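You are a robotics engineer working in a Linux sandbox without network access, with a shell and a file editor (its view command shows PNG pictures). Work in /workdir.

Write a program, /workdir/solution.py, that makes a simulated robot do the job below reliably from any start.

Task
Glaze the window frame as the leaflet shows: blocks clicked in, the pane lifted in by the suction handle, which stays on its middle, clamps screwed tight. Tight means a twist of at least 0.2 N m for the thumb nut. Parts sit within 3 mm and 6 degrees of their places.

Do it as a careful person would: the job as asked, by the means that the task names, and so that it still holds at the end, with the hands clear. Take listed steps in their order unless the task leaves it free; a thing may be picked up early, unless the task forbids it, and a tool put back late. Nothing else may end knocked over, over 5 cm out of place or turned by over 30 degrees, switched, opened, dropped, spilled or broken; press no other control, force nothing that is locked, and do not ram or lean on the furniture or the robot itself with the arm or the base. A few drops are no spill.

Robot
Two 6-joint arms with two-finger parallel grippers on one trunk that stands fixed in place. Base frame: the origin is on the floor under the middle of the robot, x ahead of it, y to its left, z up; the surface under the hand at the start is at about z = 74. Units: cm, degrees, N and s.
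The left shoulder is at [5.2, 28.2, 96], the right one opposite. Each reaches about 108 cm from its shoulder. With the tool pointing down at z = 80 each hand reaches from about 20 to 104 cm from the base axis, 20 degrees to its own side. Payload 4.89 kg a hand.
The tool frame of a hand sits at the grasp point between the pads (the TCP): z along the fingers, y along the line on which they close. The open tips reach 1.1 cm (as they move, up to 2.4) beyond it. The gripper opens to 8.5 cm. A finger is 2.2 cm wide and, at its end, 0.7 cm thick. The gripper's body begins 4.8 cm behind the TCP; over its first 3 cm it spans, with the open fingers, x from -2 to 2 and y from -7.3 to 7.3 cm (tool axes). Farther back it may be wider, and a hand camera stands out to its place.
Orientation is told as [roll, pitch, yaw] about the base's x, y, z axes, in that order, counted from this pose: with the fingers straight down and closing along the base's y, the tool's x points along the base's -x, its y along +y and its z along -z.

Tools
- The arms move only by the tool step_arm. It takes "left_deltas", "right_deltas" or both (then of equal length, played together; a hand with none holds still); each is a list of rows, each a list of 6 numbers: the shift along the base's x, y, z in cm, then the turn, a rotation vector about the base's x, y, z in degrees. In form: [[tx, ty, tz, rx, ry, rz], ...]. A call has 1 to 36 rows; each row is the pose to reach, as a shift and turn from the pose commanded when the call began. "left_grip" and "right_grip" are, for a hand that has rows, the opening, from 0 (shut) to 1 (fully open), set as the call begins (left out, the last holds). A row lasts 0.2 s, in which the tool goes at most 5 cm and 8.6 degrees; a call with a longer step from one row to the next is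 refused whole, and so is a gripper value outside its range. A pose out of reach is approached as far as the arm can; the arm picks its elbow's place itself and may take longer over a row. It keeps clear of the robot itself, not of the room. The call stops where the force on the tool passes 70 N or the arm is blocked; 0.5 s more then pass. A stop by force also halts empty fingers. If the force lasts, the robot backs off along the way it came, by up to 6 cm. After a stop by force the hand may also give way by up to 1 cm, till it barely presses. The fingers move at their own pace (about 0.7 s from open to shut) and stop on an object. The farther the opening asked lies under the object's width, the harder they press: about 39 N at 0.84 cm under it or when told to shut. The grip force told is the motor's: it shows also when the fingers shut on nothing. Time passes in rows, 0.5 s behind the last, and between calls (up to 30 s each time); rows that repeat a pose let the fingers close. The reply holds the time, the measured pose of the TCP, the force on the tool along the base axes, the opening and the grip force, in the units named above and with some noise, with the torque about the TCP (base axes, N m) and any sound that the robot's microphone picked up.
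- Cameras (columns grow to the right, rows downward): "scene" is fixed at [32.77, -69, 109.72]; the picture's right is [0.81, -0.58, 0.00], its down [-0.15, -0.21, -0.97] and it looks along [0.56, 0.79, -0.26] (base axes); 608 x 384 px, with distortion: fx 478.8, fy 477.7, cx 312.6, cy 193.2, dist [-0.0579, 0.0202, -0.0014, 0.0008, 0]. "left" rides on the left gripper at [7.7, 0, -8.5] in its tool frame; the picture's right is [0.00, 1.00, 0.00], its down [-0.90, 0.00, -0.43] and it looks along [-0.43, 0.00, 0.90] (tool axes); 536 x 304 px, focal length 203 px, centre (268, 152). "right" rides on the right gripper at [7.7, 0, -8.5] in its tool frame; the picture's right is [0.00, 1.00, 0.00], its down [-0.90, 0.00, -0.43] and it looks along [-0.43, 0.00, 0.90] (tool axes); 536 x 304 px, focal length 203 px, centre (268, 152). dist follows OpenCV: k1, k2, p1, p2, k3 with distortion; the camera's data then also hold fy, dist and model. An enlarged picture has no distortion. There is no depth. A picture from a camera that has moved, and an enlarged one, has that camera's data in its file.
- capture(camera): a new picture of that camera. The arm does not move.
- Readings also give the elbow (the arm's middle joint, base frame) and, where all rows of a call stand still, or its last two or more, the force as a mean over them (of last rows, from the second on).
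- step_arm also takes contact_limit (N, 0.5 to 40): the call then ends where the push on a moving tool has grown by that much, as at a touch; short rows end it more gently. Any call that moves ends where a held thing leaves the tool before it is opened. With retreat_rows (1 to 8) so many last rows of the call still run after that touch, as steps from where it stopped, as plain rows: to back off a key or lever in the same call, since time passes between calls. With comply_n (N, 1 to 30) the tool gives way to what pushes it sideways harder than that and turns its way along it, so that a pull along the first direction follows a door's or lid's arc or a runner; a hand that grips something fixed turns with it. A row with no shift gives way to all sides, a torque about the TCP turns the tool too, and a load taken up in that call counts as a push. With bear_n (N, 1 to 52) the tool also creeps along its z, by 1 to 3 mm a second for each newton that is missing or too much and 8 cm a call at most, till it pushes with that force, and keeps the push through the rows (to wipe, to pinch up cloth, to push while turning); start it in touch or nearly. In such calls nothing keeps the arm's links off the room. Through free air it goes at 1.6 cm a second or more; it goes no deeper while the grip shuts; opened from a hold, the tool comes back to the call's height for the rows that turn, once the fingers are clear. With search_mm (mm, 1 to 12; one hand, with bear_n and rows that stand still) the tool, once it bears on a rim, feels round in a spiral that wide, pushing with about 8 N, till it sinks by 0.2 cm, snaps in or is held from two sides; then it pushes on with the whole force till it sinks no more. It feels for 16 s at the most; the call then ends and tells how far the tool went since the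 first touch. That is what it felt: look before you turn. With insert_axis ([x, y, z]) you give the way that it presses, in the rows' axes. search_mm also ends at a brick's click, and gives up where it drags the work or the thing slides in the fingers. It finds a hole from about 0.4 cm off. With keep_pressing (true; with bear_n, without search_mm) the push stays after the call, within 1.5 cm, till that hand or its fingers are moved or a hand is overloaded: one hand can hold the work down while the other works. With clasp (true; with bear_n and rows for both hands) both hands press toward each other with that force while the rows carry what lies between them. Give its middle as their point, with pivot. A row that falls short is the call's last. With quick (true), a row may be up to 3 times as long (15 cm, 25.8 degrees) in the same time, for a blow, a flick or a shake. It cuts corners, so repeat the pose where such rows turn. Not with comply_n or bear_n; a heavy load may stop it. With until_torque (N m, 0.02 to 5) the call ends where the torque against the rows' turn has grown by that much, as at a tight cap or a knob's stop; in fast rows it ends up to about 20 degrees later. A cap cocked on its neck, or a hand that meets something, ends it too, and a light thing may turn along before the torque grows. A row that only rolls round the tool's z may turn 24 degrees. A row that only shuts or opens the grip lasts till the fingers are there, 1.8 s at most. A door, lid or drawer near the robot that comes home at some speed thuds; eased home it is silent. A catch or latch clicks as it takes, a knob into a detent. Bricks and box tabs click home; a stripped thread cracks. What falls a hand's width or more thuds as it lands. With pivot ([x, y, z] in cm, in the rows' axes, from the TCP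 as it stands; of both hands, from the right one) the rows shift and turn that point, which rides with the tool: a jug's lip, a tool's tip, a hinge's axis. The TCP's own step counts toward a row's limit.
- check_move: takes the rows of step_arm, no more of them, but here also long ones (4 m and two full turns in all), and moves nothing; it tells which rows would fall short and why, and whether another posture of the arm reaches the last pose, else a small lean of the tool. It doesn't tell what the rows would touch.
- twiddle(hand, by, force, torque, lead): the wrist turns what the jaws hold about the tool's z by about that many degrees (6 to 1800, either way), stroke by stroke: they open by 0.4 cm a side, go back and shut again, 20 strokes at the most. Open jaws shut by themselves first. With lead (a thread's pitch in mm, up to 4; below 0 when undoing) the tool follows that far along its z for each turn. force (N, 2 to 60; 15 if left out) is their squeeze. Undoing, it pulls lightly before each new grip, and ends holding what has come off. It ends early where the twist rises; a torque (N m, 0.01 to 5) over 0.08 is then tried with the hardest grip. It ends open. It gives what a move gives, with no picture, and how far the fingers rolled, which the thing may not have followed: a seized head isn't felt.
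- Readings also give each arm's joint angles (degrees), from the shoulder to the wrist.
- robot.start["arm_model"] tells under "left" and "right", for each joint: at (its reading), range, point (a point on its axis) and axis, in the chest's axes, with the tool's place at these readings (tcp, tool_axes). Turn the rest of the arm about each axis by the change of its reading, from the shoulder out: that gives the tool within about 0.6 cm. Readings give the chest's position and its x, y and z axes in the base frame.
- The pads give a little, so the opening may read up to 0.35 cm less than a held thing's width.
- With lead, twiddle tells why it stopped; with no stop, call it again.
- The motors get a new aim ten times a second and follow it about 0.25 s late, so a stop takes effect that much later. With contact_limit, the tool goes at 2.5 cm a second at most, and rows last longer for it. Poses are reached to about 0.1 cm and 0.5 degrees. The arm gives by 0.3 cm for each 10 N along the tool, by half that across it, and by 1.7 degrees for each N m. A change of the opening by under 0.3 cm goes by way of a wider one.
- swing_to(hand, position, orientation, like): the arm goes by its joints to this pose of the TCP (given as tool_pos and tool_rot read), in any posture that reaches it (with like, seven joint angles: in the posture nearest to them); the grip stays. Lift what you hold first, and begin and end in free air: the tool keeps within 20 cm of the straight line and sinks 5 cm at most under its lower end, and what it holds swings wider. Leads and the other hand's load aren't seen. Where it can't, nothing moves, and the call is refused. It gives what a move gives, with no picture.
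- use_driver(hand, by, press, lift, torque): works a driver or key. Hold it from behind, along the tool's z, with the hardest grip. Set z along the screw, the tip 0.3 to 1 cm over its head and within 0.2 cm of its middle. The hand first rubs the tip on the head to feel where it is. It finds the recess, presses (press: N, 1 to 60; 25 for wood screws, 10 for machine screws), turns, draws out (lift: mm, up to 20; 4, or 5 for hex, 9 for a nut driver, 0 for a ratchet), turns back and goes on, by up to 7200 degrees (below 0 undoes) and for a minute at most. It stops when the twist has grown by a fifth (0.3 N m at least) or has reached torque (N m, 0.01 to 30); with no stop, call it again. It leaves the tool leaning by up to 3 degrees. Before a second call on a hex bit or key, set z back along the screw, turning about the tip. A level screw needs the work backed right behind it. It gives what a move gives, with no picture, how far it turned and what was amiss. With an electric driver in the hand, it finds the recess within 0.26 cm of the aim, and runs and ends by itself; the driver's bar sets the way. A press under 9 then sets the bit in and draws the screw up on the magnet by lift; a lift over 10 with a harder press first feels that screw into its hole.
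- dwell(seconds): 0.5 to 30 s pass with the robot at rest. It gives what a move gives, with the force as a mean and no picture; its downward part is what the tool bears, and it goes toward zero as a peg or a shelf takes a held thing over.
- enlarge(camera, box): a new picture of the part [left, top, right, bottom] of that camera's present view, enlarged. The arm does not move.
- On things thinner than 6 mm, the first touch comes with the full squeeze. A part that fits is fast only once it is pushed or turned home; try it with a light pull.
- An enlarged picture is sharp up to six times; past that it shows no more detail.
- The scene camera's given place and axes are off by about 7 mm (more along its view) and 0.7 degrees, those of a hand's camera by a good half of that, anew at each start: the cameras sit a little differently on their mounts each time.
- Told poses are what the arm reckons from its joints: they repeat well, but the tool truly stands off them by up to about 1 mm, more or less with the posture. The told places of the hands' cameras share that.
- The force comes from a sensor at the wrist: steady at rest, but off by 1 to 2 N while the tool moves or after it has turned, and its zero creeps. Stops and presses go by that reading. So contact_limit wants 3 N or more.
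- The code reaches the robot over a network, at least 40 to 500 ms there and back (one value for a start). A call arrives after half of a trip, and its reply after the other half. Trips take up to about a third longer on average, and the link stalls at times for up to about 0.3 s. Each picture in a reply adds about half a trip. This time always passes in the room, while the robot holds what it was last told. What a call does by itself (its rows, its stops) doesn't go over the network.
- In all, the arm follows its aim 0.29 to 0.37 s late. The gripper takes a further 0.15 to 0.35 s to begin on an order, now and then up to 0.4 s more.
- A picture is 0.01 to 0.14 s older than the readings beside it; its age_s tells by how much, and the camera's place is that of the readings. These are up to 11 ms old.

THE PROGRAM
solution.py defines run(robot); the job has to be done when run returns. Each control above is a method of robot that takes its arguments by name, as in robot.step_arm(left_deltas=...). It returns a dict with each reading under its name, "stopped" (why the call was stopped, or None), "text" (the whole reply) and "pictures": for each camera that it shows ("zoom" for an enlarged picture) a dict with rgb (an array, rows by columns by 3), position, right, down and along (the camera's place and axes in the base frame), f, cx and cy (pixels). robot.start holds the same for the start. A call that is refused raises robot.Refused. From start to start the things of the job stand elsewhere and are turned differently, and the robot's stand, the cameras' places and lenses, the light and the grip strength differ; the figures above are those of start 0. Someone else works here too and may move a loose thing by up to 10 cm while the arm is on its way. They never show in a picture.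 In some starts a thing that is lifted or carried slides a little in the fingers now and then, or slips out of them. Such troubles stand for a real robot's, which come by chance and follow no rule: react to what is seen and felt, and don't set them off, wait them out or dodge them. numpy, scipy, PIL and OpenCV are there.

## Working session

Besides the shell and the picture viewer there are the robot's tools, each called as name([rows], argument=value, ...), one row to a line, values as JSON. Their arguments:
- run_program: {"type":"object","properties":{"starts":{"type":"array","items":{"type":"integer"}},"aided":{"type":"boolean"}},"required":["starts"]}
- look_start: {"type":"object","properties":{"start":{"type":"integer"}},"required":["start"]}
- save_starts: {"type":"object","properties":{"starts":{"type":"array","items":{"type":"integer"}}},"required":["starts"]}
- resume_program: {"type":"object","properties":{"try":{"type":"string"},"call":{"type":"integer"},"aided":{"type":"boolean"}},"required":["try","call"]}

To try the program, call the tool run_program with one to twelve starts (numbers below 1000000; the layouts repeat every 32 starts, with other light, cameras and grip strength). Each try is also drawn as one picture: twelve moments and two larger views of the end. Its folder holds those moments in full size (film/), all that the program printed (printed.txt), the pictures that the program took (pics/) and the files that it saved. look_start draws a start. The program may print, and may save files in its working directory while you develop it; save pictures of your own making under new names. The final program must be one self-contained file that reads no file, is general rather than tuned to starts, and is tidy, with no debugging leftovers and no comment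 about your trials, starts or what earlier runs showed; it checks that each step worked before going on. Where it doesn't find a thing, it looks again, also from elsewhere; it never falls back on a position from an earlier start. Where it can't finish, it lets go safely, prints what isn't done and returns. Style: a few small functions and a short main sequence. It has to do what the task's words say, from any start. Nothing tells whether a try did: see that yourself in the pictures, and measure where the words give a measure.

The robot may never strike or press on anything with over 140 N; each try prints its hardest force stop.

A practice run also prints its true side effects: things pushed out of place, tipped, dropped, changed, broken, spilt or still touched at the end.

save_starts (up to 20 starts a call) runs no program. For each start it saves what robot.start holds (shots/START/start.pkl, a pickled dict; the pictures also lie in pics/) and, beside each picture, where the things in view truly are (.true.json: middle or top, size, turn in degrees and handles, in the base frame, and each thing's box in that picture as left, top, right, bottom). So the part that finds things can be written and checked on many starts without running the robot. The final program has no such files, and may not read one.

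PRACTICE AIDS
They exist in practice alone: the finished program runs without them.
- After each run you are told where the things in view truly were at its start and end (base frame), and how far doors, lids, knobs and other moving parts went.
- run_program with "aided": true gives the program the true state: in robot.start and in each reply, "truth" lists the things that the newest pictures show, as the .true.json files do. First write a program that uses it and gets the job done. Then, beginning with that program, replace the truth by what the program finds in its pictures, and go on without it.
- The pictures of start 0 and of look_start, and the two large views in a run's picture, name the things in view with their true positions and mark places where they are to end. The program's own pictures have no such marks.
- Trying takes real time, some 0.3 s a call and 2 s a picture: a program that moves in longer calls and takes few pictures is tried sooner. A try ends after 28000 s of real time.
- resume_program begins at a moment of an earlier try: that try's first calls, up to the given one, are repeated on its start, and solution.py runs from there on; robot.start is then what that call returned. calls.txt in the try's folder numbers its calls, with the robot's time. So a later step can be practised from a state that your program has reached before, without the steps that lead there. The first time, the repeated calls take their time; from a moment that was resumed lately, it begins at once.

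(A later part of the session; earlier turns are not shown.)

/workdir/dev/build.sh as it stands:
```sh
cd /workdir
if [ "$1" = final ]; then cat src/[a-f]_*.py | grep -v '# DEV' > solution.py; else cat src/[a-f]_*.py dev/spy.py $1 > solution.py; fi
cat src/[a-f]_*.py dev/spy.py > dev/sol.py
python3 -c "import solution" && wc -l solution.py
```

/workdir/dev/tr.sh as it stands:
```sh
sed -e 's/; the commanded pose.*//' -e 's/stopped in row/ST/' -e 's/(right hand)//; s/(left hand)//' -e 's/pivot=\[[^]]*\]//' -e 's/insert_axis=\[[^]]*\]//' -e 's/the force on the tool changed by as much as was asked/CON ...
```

run_program(starts=[352,354,355,357,358,360,363,365,368,370,374,378], aided=true)

```text
start 352: the program ran to its end; ended at 1249 s after 488 calls; force stops 0; side effects: none; picture: runs/038_start352/film.png
truly, at the start (base frame, cm): black-edged pane middle [84.5, 41.3, 78.7], turned -90.0 degrees; suction handle middle [68.4, 34.9, 76.9], turned 173.0 degrees; glass clamp middle [91.8, -17.5, 74.6], turned 155.0 degrees; glass clamp middle [78.7, -20.2, 74.6], turned -83.0 degrees; glass clamp middle [101.4, -15.8, 74.6], turned 76.0 degrees; glass clamp middle [99.4, -24.9, 74.6], turned -61.0 degrees; setting block middle [78.9, -9.5, 74.8], turned -10.0 degrees; thumb nut middle [92.7, -31.7, 74.8], turned -56.0 degrees; setting block middle [63.8, 0.2, 74.8], turned -22.0 degrees; thumb nut middle [87.8, -24.2, 74.8], turned -86.0 degrees; setting block middle [73.9, -12.3, 74.8], turned -62.0 degrees; thumb nut middle [62.0, -11.8, 74.8], turned 69.0 degrees; setting block middle [86.7, -14.9, 74.8], turned 145.0 degrees; thumb nut middle [78.1, -31.5, 74.8], turned 63.0 degrees
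truly, at the end (base frame, cm): black-edged pane middle [80.4, 10.4, 78.9], turned -90.0 degrees; suction handle middle [80.5, 10.9, 81.7], turned -90.0 degrees; glass clamp middle [88.9, 7.0, 79.7], turned 90.0 degrees; glass clamp middle [89.0, 15.7, 79.7], turned 90.0 degrees; glass clamp middle [72.2, 5.0, 79.7], turned -90.0 degrees; glass clamp middle [72.1, 15.6, 79.7], turned -90.0 degrees; thumb nut middle [70.8, 5.0, 81.1], turned 110.0 degrees; thumb nut middle [70.8, 15.6, 81.1], turned 26.0 degrees; setting block middle [86.2, 7.0, 77.9], turned -90.0 degrees; thumb nut middle [90.2, 15.6, 81.1], turned -131.0 degrees; setting block middle [74.8, 5.0, 77.9], turned 90.0 degrees; thumb nut middle [90.2, 7.0, 81.1], turned 121.0 degrees
All parts are fitted.
clock 1248.4 calls 488 pics 73 cpu 64

start 354: the program ran to its end; ended at 1413 s after 599 calls; force stops 0; side effects: none; picture: runs/038_start354/film.png
truly, at the start (base frame, cm): black-edged pane middle [89.5, 31.3, 78.7], turned -90.0 degrees; suction handle middle [68.6, 17.7, 76.6], turned 63.0 degrees; glass clamp middle [106.8, -13.8, 74.6], turned -56.0 degrees; glass clamp middle [90.3, -34.3, 74.6], turned -127.0 degrees; glass clamp middle [94.7, -23.4, 74.6], turned -141.0 degrees; glass clamp middle [103.6, -31.0, 74.6], turned 73.0 degrees; setting block middle [86.9, -22.3, 74.8], turned 49.0 degrees; thumb nut middle [74.8, -23.2, 74.8], turned 34.0 degrees; setting block middle [80.6, -21.7, 74.8], turned -2.0 degrees; thumb nut middle [78.9, -37.5, 74.8], turned -21.0 degrees; setting block middle [67.5, -20.0, 74.8], turned 120.0 degrees; thumb nut middle [67.9, -15.3, 74.8], turned 123.0 degrees; setting block middle [77.5, -28.3, 74.8], turned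 -101.0 degrees; thumb nut middle [84.5, -47.3, 74.8], turned 157.0 degrees
truly, at the end (base frame, cm): black-edged pane middle [85.5, 0.4, 78.9], turned -90.0 degrees; suction handle middle [85.5, 0.9, 81.7], turned 90.0 degrees; glass clamp middle [77.1, -5.0, 79.7], turned -90.0 degrees; glass clamp middle [94.0, -3.0, 79.7], turned 90.0 degrees; glass clamp middle [77.2, 5.6, 79.7], turned -90.0 degrees; glass clamp middle [93.9, 5.5, 79.7], turned 90.0 degrees; thumb nut middle [95.2, -3.0, 81.1], turned 75.0 degrees; thumb nut middle [75.8, 5.6, 81.1], turned 156.0 degrees; thumb nut middle [95.2, 5.6, 81.1], turned 152.0 degrees; thumb nut middle [75.8, -5.0, 81.1], turned -34.0 degrees
Beginning this step anew: the glass clamp is not where it was
All parts are fitted.
clock 1412.8 calls 599 pics 86 cpu 82

start 355: the program ran to its end; ended at 1275 s after 572 calls; force stops 0; side effects: none; picture: runs/038_start355/film.png
truly, at the start (base frame, cm): black-edged pane middle [89.5, 26.3, 78.7], turned -90.0 degrees; suction handle middle [67.8, 14.8, 76.6], turned -98.0 degrees; glass clamp middle [99.0, -32.7, 74.6], turned 16.0 degrees; glass clamp middle [83.2, -47.6, 74.6], turned 91.0 degrees; glass clamp middle [106.4, -35.1, 74.6], turned 43.0 degrees; glass clamp middle [85.3, -59.3, 74.6], turned 31.0 degrees; setting block middle [88.5, -34.1, 74.8], turned 150.0 degrees; thumb nut middle [70.1, -31.9, 74.8], turned 123.0 degrees; setting block middle [81.0, -25.2, 74.8], turned 24.0 degrees; thumb nut middle [76.9, -50.0, 74.8], turned 108.0 degrees; setting block middle [83.2, -32.7, 74.8], turned 47.0 degrees; thumb nut middle [90.0, -47.8, 74.8], turned -133.0 degrees; setting block middle [85.4, -38.6, 74.8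], turned -28.0 degrees; thumb nut middle [92.1, -26.1, 74.8], turned -11.0 degrees
truly, at the end (base frame, cm): black-edged pane middle [85.5, -4.7, 78.9], turned -91.0 degrees; suction handle middle [85.5, -3.9, 81.7], turned -91.0 degrees; glass clamp middle [77.1, 0.6, 79.7], turned -90.0 degrees; glass clamp middle [93.9, 0.7, 79.7], turned 90.0 degrees; glass clamp middle [77.0, -10.0, 79.7], turned -90.0 degrees; glass clamp middle [93.9, -8.0, 79.7], turned 90.0 degrees; setting block middle [79.8, -10.0, 77.9], turned 90.0 degrees; thumb nut middle [95.2, 0.6, 81.1], turned 175.0 degrees; thumb nut middle [95.2, -8.0, 81.1], turned 170.0 degrees; setting block middle [91.2, 0.6, 77.9], turned 90.0 degrees; thumb nut middle [75.8, 0.6, 81.1], turned 24.0 degrees; thumb nut middle [75.8, -10.0, 81.1], turned 143.0 degrees
All parts are fitted.
clock 1275.5 calls 572 pics 85 cpu 93

start 357: the program ran to its end; ended at 1165 s after 523 calls; force stops 0; side effects: none; picture: runs/038_start357/film.png
truly, at the start (base frame, cm): black-edged pane middle [89.5, 41.3, 78.7], turned -90.0 degrees; suction handle middle [70.8, 32.6, 76.8], turned -84.0 degrees; glass clamp middle [95.6, -15.7, 74.6], turned 177.0 degrees; glass clamp middle [87.2, -12.1, 74.6], turned -79.0 degrees; glass clamp middle [97.0, -25.7, 74.6], turned -68.0 degrees; glass clamp middle [89.9, -24.2, 74.6], turned -40.0 degrees; setting block middle [80.9, -10.7, 74.8], turned 161.0 degrees; thumb nut middle [102.1, -6.7, 74.8], turned -56.0 degrees; setting block middle [68.0, 2.3, 74.8], turned -6.0 degrees; thumb nut middle [75.3, -34.6, 74.8], turned 72.0 degrees; setting block middle [70.0, -14.0, 74.8], turned -129.0 degrees; thumb nut middle [81.3,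 -27.0, 74.8], turned 72.0 degrees; setting block middle [74.7, -19.2, 74.8], turned -119.0 degrees; thumb nut middle [66.7, -23.6, 74.8], turned -179.0 degrees
truly, at the end (base frame, cm): black-edged pane middle [85.5, 10.4, 78.9], turned -90.0 degrees; suction handle middle [85.5, 10.9, 81.7], turned 90.0 degrees; glass clamp middle [93.9, 6.9, 79.7], turned 90.0 degrees; glass clamp middle [94.0, 15.6, 79.7], turned 90.0 degrees; glass clamp middle [77.1, 5.0, 79.7], turned -90.0 degrees; glass clamp middle [77.1, 15.6, 79.7], turned -90.0 degrees; setting block middle [79.8, 5.0, 77.9], turned 90.0 degrees; thumb nut middle [75.8, 5.0, 81.1], turned 31.0 degrees; thumb nut middle [75.8, 15.6, 81.1], turned -127.0 degrees; setting block middle [91.2, 7.0, 77.9], turned -90.0 degrees; thumb nut middle [95.2, 7.0, 81.1], turned 116.0 degrees; setting block middle [79.8, 15.6, 77.9], turned -90.0 degrees; thumb nut middle [95.2, 15.6, 81.1], turned -136.0 degrees
All parts are fitted.
clock 1165.3 calls 523 pics 72 cpu 60

start 358: the program ran to its end; ended at 1220 s after 521 calls; force stops 0; side effects: none; picture: runs/038_start358/film.png
truly, at the start (base frame, cm): black-edged pane middle [89.5, 21.3, 78.7], turned -90.0 degrees; suction handle middle [66.1, 6.3, 76.6], turned -176.0 degrees; glass clamp middle [100.7, -30.0, 74.6], turned 3.0 degrees; glass clamp middle [98.3, -39.0, 74.6], turned -34.0 degrees; glass clamp middle [83.7, -42.6, 74.6], turned 147.0 degrees; glass clamp middle [92.1, -51.1, 74.6], turned -78.0 degrees; setting block middle [84.6, -32.3, 74.8], turned 65.0 degrees; thumb nut middle [89.1, -35.2, 74.8], turned 23.0 degrees; setting block middle [68.4, -26.2, 74.8], turned 0.0 degrees; thumb nut middle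 [71.2, -50.8, 74.8], turned -41.0 degrees; setting block middle [71.1, -38.8, 74.8], turned -91.0 degrees; thumb nut middle [69.3, -30.4, 74.8], turned -26.0 degrees; setting block middle [76.7, -36.0, 74.8], turned -39.0 degrees; thumb nut middle [101.6, -56.5, 74.8], turned -152.0 degrees
truly, at the end (base frame, cm): black-edged pane middle [85.5, -9.7, 78.9], turned -90.0 degrees; suction handle middle [85.5, -8.9, 81.7], turned 90.0 degrees; glass clamp middle [77.2, -15.0, 79.7], turned -90.0 degrees; glass clamp middle [77.2, -4.4, 79.7], turned -90.0 degrees; glass clamp middle [93.9, -4.4, 79.7], turned 90.0 degrees; glass clamp middle [93.9, -13.0, 79.7], turned 90.0 degrees; thumb nut middle [75.8, -4.4, 81.1], turned -175.0 degrees; setting block middle [91.2, -13.0, 77.9], turned -90.0 degrees; thumb nut middle [95.2, -13.0, 81.1], turned 30.0 degrees; thumb nut middle [95.2, -4.4, 81.1], turned 16.0 degrees; thumb nut middle [75.8, -15.0, 81.1], turned 0.0 degrees
All parts are fitted.
clock 1220.4 calls 521 pics 74 cpu 60

start 360: the program ran to its end; ended at 1263 s after 518 calls; force stops 0; side effects: none; picture: runs/038_start360/film.png
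truly, at the start (base frame, cm): black-edged pane middle [89.5, 21.3, 78.7], turned -90.0 degrees; suction handle middle [72.9, 19.4, 76.9], turned 105.0 degrees; glass clamp middle [93.9, -33.1, 74.6], turned 100.0 degrees; glass clamp middle [87.1, -40.3, 74.6], turned 119.0 degrees; glass clamp middle [93.3, -48.0, 74.6], turned 96.0 degrees; glass clamp middle [101.2, -48.8, 74.6], turned -29.0 degrees; setting block middle [83.3, -30.3, 74.8], turned -109.0 degrees; thumb nut middle [81.6, -59.4, 74.8], turned -76.0 degrees; setting block middle [69.3, -23.3, 74.8], turned -48.0 degrees; thumb nut middle [68.1, -27.6, 74.8], turned -179.0 degrees; setting block middle [75.3, -34.0, 74.8], turned 79.0 degrees; thumb nut middle [82.4, -47.1, 74.8], turned 125.0 degrees; setting block middle [71.8, -38.1, 74.8], turned -51.0 degrees; thumb nut middle [72.1, -45.8, 74.8], turned -77.0 degrees
truly, at the end (base frame, cm): black-edged pane middle [85.4, -9.7, 78.9], turned -90.0 degrees; suction handle middle [85.5, -8.9, 81.7], turned 90.0 degrees; glass clamp middle [77.0, -4.5, 79.7], turned -90.0 degrees; glass clamp middle [77.1, -15.0, 79.7], turned -90.0 degrees; setting block middle [79.8, -15.0, 77.9], turned -90.0 degrees; thumb nut middle [75.8, -15.0, 81.1], turned 97.0 degrees; thumb nut middle [75.8, -4.4, 81.1], turned -82.0 degrees
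All parts are fitted.
clock 1262.8 calls 518 pics 71 cpu 61

start 363: the program ran to its end; ended at 1238 s after 524 calls; force stops 0; side effects: none; picture: runs/038_start363/film.png
truly, at the start (base frame, cm): black-edged pane middle [84.5, 26.3, 78.7], turned -90.0 degrees; suction handle middle [61.3, 13.8, 76.6], turned 79.0 degrees; glass clamp middle [91.6, -23.9, 74.6], turned 73.0 degrees; glass clamp middle [86.8, -37.8, 74.6], turned 8.0 degrees; glass clamp middle [97.3, -45.0, 74.6], turned 178.0 degrees; glass clamp middle [81.2, -48.4, 74.6], turned -123.0 degrees; setting block middle [79.0, -25.6, 74.8], turned -103.0 degrees; thumb nut middle [68.8, -37.6, 74.8], turned 50.0 degrees; setting block middle [75.4, -24.3, 74.8], turned 80.0 degrees; thumb nut middle [63.3, -4.3, 74.8], turned -127.0 degrees; setting block middle [70.4, -30.5, 74.8], turned 179.0 degrees; thumb nut middle [62.8, -17.9, 74.8], turned 128.0 degrees; setting block middle [89.7, -29.4, 74.8], turned 116.0 degrees; thumb nut middle [78.0, -41.4, 74.8], turned 163.0 degrees
truly, at the end (base frame, cm): black-edged pane middle [80.5, -4.7, 78.9], turned -90.0 degrees; suction handle middle [80.6, -3.9, 81.7], turned 90.0 degrees; glass clamp middle [72.1, -10.0, 79.7], turned -90.0 degrees; glass clamp middle [89.0, -7.9, 79.7], turned 90.0 degrees; glass clamp middle [72.2, 0.6, 79.7], turned -90.0 degrees; glass clamp middle [88.9, 0.7, 79.7], turned 90.0 degrees; setting block middle [86.2, 0.6, 77.9], turned -90.0 degrees; thumb nut middle [90.2, -8.0, 81.1], turned 138.0 degrees; thumb nut middle [70.8, 0.6, 81.1], turned 25.0 degrees; thumb nut middle [90.2, 0.6, 81.1], turned 162.0 degrees; setting block middle [74.8, 0.6, 77.9], turned 90.0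 degrees; thumb nut middle [70.8, -10.0, 81.1], turned -57.0 degrees
Beginning this step anew: the fingers did not get hold of the glass clamp
All parts are fitted.
clock 1238.4 calls 524 pics 83 cpu 72

start 365: the program ran to its end; ended at 1240 s after 527 calls; force stops 0; side effects: none; picture: runs/038_start365/film.png
truly, at the start (base frame, cm): black-edged pane middle [84.5, 26.3, 78.7], turned -90.0 degrees; suction handle middle [67.8, 19.4, 76.9], turned -116.0 degrees; glass clamp middle [97.0, -25.5, 74.6], turned 81.0 degrees; glass clamp middle [93.9, -34.2, 74.6], turned 104.0 degrees; glass clamp middle [104.4, -29.1, 74.6], turned 171.0 degrees; glass clamp middle [98.9, -51.8, 74.6], turned 27.0 degrees; setting block middle [76.1, -26.9, 74.8], turned -165.0 degrees; thumb nut middle [67.5, -37.6, 74.8], turned 15.0 degrees; setting block middle [72.6, -30.9, 74.8], turned -137.0 degrees; thumb nut middle [84.4, -29.1, 74.8], turned -38.0 degrees; setting block middle [65.3, -30.7, 74.8], turned -1.0 degrees; thumb nut middle [78.0, -48.5, 74.8], turned 121.0 degrees; setting block middle [82.8, -36.1, 74.8], turned -71.0 degrees; thumb nut middle [62.8, -46.0, 74.8], turned -140.0 degrees
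truly, at the end (base frame, cm): black-edged pane middle [80.5, -4.7, 78.9], turned -90.0 degrees; suction handle middle [80.6, -3.9, 81.7], turned 90.0 degrees; glass clamp middle [88.9, -8.0, 79.7], turned 90.0 degrees; glass clamp middle [89.0, 0.6, 79.7], turned 90.0 degrees; glass clamp middle [72.1, -10.0, 79.7], turned -90.0 degrees; glass clamp middle [72.1, 0.7, 79.7], turned -90.0 degrees; thumb nut middle [90.2, -8.0, 81.1], turned 101.0 degrees; setting block middle [86.2, 0.6, 77.9], turned -89.0 degrees; thumb nut middle [70.8, -10.0, 81.1], turned 112.0 degrees; setting block middle [86.2, -8.0, 77.9], turned 90.0 degrees; thumb nut middle [70.8, 0.6, 81.1], turned -63.0 degrees; setting block middle [74.8, 0.6, 77.9], turned -90.0 degrees; thumb nut middle [90.2, 0.6, 81.1], turned -65.0 degrees
Beginning this step anew: the setting block is not where it was
All parts are fitted.
clock 1239.8 calls 527 pics 88 cpu 68

start 368: the program ran to its end; ended at 1513 s after 570 calls; force stops 0; side effects: none; picture: runs/038_start368/film.png
truly, at the start (base frame, cm): black-edged pane middle [89.5, 36.3, 78.7], turned -90.0 degrees; suction handle middle [67.3, 9.7, 76.6], turned 73.0 degrees; glass clamp middle [94.9, -15.4, 74.6], turned -115.0 degrees; glass clamp middle [109.9, -21.4, 74.6], turned 99.0 degrees; glass clamp middle [80.0, -29.4, 74.6], turned 129.0 degrees; glass clamp middle [79.7, -38.4, 74.6], turned -9.0 degrees; setting block middle [91.0, -20.3, 74.8], turned -77.0 degrees; thumb nut middle [68.4, -15.2, 74.8], turned 118.0 degrees; setting block middle [86.4, -15.3, 74.8], turned -84.0 degrees; thumb nut middle [74.5, -32.7, 74.8], turned 91.0 degrees; setting block middle [90.4, -28.0, 74.8], turned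 -56.0 degrees; thumb nut middle [67.6, -10.0, 74.8], turned 99.0 degrees; setting block middle [79.6, -18.8, 74.8], turned -82.0 degrees; thumb nut middle [72.3, -20.4, 74.8], turned -72.0 degrees
truly, at the end (base frame, cm): black-edged pane middle [85.5, 5.4, 78.9], turned -90.0 degrees; suction handle middle [85.5, 5.9, 81.7], turned -89.0 degrees; glass clamp middle [77.1, 0.0, 79.7], turned -90.0 degrees; glass clamp middle [93.9, 2.0, 79.7], turned 90.0 degrees; glass clamp middle [93.9, 10.6, 79.7], turned 90.0 degrees; thumb nut middle [95.2, 2.0, 81.1], turned 157.0 degrees; setting block middle [91.2, 2.0, 77.9], turned -90.0 degrees; setting block middle [79.8, 0.0, 77.9], turned -90.0 degrees; thumb nut middle [95.2, 10.6, 81.1], turned 136.0 degrees; thumb nut middle [75.8, 0.0, 81.1], turned 75.0 degrees
All parts are fitted.
clock 1512.8 calls 570 pics 72 cpu 68

start 370: the program ran to its end; ended at 1444 s after 542 calls; force stops 0; side effects: none; picture: runs/038_start370/film.png
truly, at the start (base frame, cm): black-edged pane middle [84.5, 36.3, 78.7], turned -90.0 degrees; suction handle middle [70.9, 34.6, 76.9], turned 99.0 degrees; glass clamp middle [89.6, -14.3, 74.6], turned 29.0 degrees; glass clamp middle [98.4, -13.8, 74.6], turned 159.0 degrees; glass clamp middle [90.3, -26.0, 74.6], turned -90.0 degrees; glass clamp middle [95.0, -35.4, 74.6], turned -1.0 degrees; setting block middle [83.1, -16.6, 74.8], turned -109.0 degrees; thumb nut middle [77.5, -43.1, 74.8], turned 72.0 degrees; setting block middle [73.1, -18.1, 74.8], turned -106.0 degrees; thumb nut middle [63.1, -0.7, 74.8], turned -38.0 degrees; setting block middle [72.0, -27.7, 74.8], turned -123.0 degrees; thumb nut middle [64.6, -22.2, 74.8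], turned -34.0 degrees; setting block middle [79.3, -22.8, 74.8], turned -13.0 degrees; thumb nut middle [76.4, -35.0, 74.8], turned -161.0 degrees
truly, at the end (base frame, cm): black-edged pane middle [80.6, 5.4, 78.9], turned -90.0 degrees; suction handle middle [80.5, 6.0, 81.7], turned -90.0 degrees; glass clamp middle [88.8, 10.7, 79.7], turned 90.0 degrees; glass clamp middle [72.0, 10.7, 79.7], turned -90.0 degrees; glass clamp middle [88.9, 2.0, 79.7], turned 90.0 degrees; glass clamp middle [72.0, 0.0, 79.7], turned -90.0 degrees; thumb nut middle [70.8, 0.0, 81.1], turned -121.0 degrees; thumb nut middle [90.2, 10.6, 81.1], turned 113.0 degrees; thumb nut middle [90.2, 2.0, 81.1], turned 2.0 degrees; thumb nut middle [70.8, 10.6, 81.1], turned 8.0 degrees
Beginning this step anew: the glass clamp has turned too far in the fingers
All parts are fitted.
clock 1444.1 calls 542 pics 90 cpu 85

start 374: the program ran to its end; ended at 1328 s after 526 calls; force stops 0; side effects: none; picture: runs/038_start374/film.png
truly, at the start (base frame, cm): black-edged pane middle [84.5, 31.3, 78.7], turned -90.0 degrees; suction handle middle [63.3, 30.9, 76.7], turned -102.0 degrees; glass clamp middle [85.7, -19.8, 74.6], turned -97.0 degrees; glass clamp middle [96.5, -27.6, 74.6], turned 141.0 degrees; glass clamp middle [73.6, -37.2, 74.6], turned -66.0 degrees; glass clamp middle [89.8, -37.2, 74.6], turned 4.0 degrees; setting block middle [82.1, -25.1, 74.8], turned -2.0 degrees; thumb nut middle [63.0, -35.6, 74.8], turned 154.0 degrees; setting block middle [72.6, -21.9, 74.8], turned -114.0 degrees; thumb nut middle [66.2, -21.5, 74.8], turned -121.0 degrees; setting block middle [61.7, -22.3, 74.8], turned -98.0 degrees; thumb nut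 middle [96.3, -13.9, 74.8], turned -47.0 degrees; setting block middle [75.1, -30.5, 74.8], turned -28.0 degrees; thumb nut middle [61.5, -10.8, 74.8], turned -114.0 degrees
truly, at the end (base frame, cm): black-edged pane middle [80.5, 0.4, 78.9], turned -90.0 degrees; suction handle middle [80.5, 1.0, 81.7], turned -90.0 degrees; glass clamp middle [88.9, -3.0, 79.7], turned 90.0 degrees; glass clamp middle [72.2, -4.9, 79.7], turned -90.0 degrees; glass clamp middle [88.9, 5.6, 79.7], turned 90.0 degrees; glass clamp middle [72.0, 5.6, 79.7], turned -90.0 degrees; setting block middle [74.8, -5.0, 77.9], turned -90.0 degrees; thumb nut middle [90.2, -3.0, 81.1], turned -139.0 degrees; setting block middle [86.2, -3.0, 77.9], turned -89.0 degrees; thumb nut middle [70.8, 5.6, 81.1], turned 38.0 degrees; thumb nut middle [70.8, -5.0, 81.1], turned 91.0 degrees; thumb nut middle [90.2, 5.6, 81.1], turned -73.0 degrees
All parts are fitted.
clock 1328.0 calls 526 pics 72 cpu 54

start 378: the program ran to its end; ended at 1457 s after 606 calls; force stops 0; side effects: none; picture: runs/038_start378/film.png
truly, at the start (base frame, cm): black-edged pane middle [89.5, 21.3, 78.7], turned -90.0 degrees; suction handle middle [72.7, 10.1, 76.6], turned -154.0 degrees; glass clamp middle [88.2, -32.4, 74.6], turned -77.0 degrees; glass clamp middle [97.0, -38.5, 74.6], turned -101.0 degrees; glass clamp middle [108.0, -44.1, 74.6], turned 124.0 degrees; glass clamp middle [99.9, -48.1, 74.6], turned 122.0 degrees; setting block middle [83.0, -32.5, 74.8], turned -96.0 degrees; thumb nut middle [71.4, -48.5, 74.8], turned 40.0 degrees; setting block middle [67.5, -28.6, 74.8], turned 20.0 degrees; thumb nut middle [73.7, -39.9, 74.8], turned -26.0 degrees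; setting block middle [76.2, -33.1, 74.8], turned -116.0 degrees; thumb nut middle [71.6, -33.0, 74.8], turned 75.0 degrees; setting block middle [84.2, -37.7, 74.8], turned -72.0 degrees; thumb nut middle [97.3, -30.7, 74.8], turned 137.0 degrees
truly, at the end (base frame, cm): black-edged pane middle [85.4, -9.7, 78.9], turned -90.0 degrees; suction handle middle [85.5, -8.9, 81.7], turned 91.0 degrees; glass clamp middle [93.8, -4.4, 79.7], turned 90.0 degrees; glass clamp middle [77.2, -4.4, 79.7], turned -90.0 degrees; glass clamp middle [77.1, -15.0, 79.7], turned -90.0 degrees; glass clamp middle [93.9, -13.0, 79.7], turned 90.0 degrees; thumb nut middle [95.2, -4.4, 81.1], turned -5.0 degrees; thumb nut middle [75.8, -15.0, 81.1], turned 33.0 degrees; thumb nut middle [95.2, -13.0, 81.1], turned 119.0 degrees; setting block middle [79.8, -15.0, 77.9], turned -90.0 degrees; thumb nut middle [75.8, -4.4, 81.1], turned -69.0 degrees
Beginning this step anew: the glass clamp slipped out of the fingers
Beginning this step anew: the thumb nut slipped out of the fingers
All parts are fitted.
clock 1456.7 calls 606 pics 96 cpu 75
```

```bash
cd /workdir && sh dev/tr.sh 038_start363 | grep -v "  res" | grep -B4 -A14 "RETRY the fingers" | grep "TRUTH ident glass\|RETRY\| w 0.0 [1-9][0-9]" | cut -c1-170 | head -6; echo; echo "last two confirmed twists per nut (min):"; cat runs/03[68]_*/trace.txt | grep "stroke\|screwed" | awk '/stroke/{a=b;b=$NF} /screwed/{m=(a<b?a:b); print m, $NF}' | sort -n | awk '{v[NR]=$1; c[$2]++} END{print NR, v[1], v[int(NR/2)], v[NR], "firm stroke stopped:", c["True"], "not:", c["False"]+0}'; sh dev/build.sh final; md5sum solution.py; grep -n "DEV\|trace\|SPY\|open(\|pickle" solution.py; awk 'length>120' solution.py | wc -l; python -m pyflakes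 solution.py 2>&1 | head; sed -n 1,32p solution.py
```

```text
[309s c159 p55]   TRUTH ident glass clamp est-true [ 0.03 -0.15  0.02] dyaw 0.06 tilt est/true 0.0 0 [97.3,-45.0,74.6]
[315s c161 p55]   . r [97.44,-44.83,77.61] [0.0,-0.6,-2.1] F [0.0,2.6,19.3] T [0.09,0.13,-0.04] w 0.0 33.4 n=1 right_grip=0.0 
[315s c161 p55] RETRY the fingers did not get hold of the glass clamp
[323s c164 p55]   . r [68.48,-29.94,103.86] [0.0,-0.3,-0.1] F [0.2,-0.2,-0.1] T [0.03,0.03,-0.01] w 0.0 34.4 n=13 right_grip=0.0 
[323s c166 p57]   TRUTH ident glass clamp est-true [-0.29  0.11  0.24] dyaw 10.15 tilt est/true 167.54 0 [91.6,-23.9,74.6]
[332s c171 p61]   . r [68.59,-30.01,103.85] [0.1,-32.0,-0.2] F [1.4,1.3,-2.2] T [-0.13,0.02,-0.12] w 0.0 34.5 n=7 right_grip=0.0 

last two confirmed twists per nut (min):
95 0.21 0.26 0.37 firm stroke stopped: 84 not: 11
1188 solution.py
1fe80a0ccdbbebf2e08bc1a03e912c98  solution.py
0
python3.13: No module named pyflakes
"""Glaze the window frame: setting blocks, pane with its suction handle, clamps, thumb nuts.

Lengths are in cm, angles in degrees; poses are 4 x 4 matrices. A hand's pose has its origin at
the TCP, z toward the wrist, y along the closing line and x away from the hand's camera.
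"""
from collections import namedtuple
from contextlib import suppress
from dataclasses import dataclass, replace
from functools import cache
from itertools import chain, pairwise, product
from random import random, shuffle

import cv2
import numpy as np
from numpy.linalg import inv, norm
from scipy.ndimage import gaussian_filter1d, maximum_filter1d, minimum_filter1d
from scipy.optimize import least_squares
from scipy.signal import fftconvolve
from scipy.spatial.transform import Rotation


class Stuck(Exception):
    """The job cannot go on."""


class Retry(Exception):
    """A step did not work and is to be begun anew."""


# ---------------------------------------------------------------- geometry

def pose(at=(0, 0, 0), yaw=0, pitch=0, roll=0):
```

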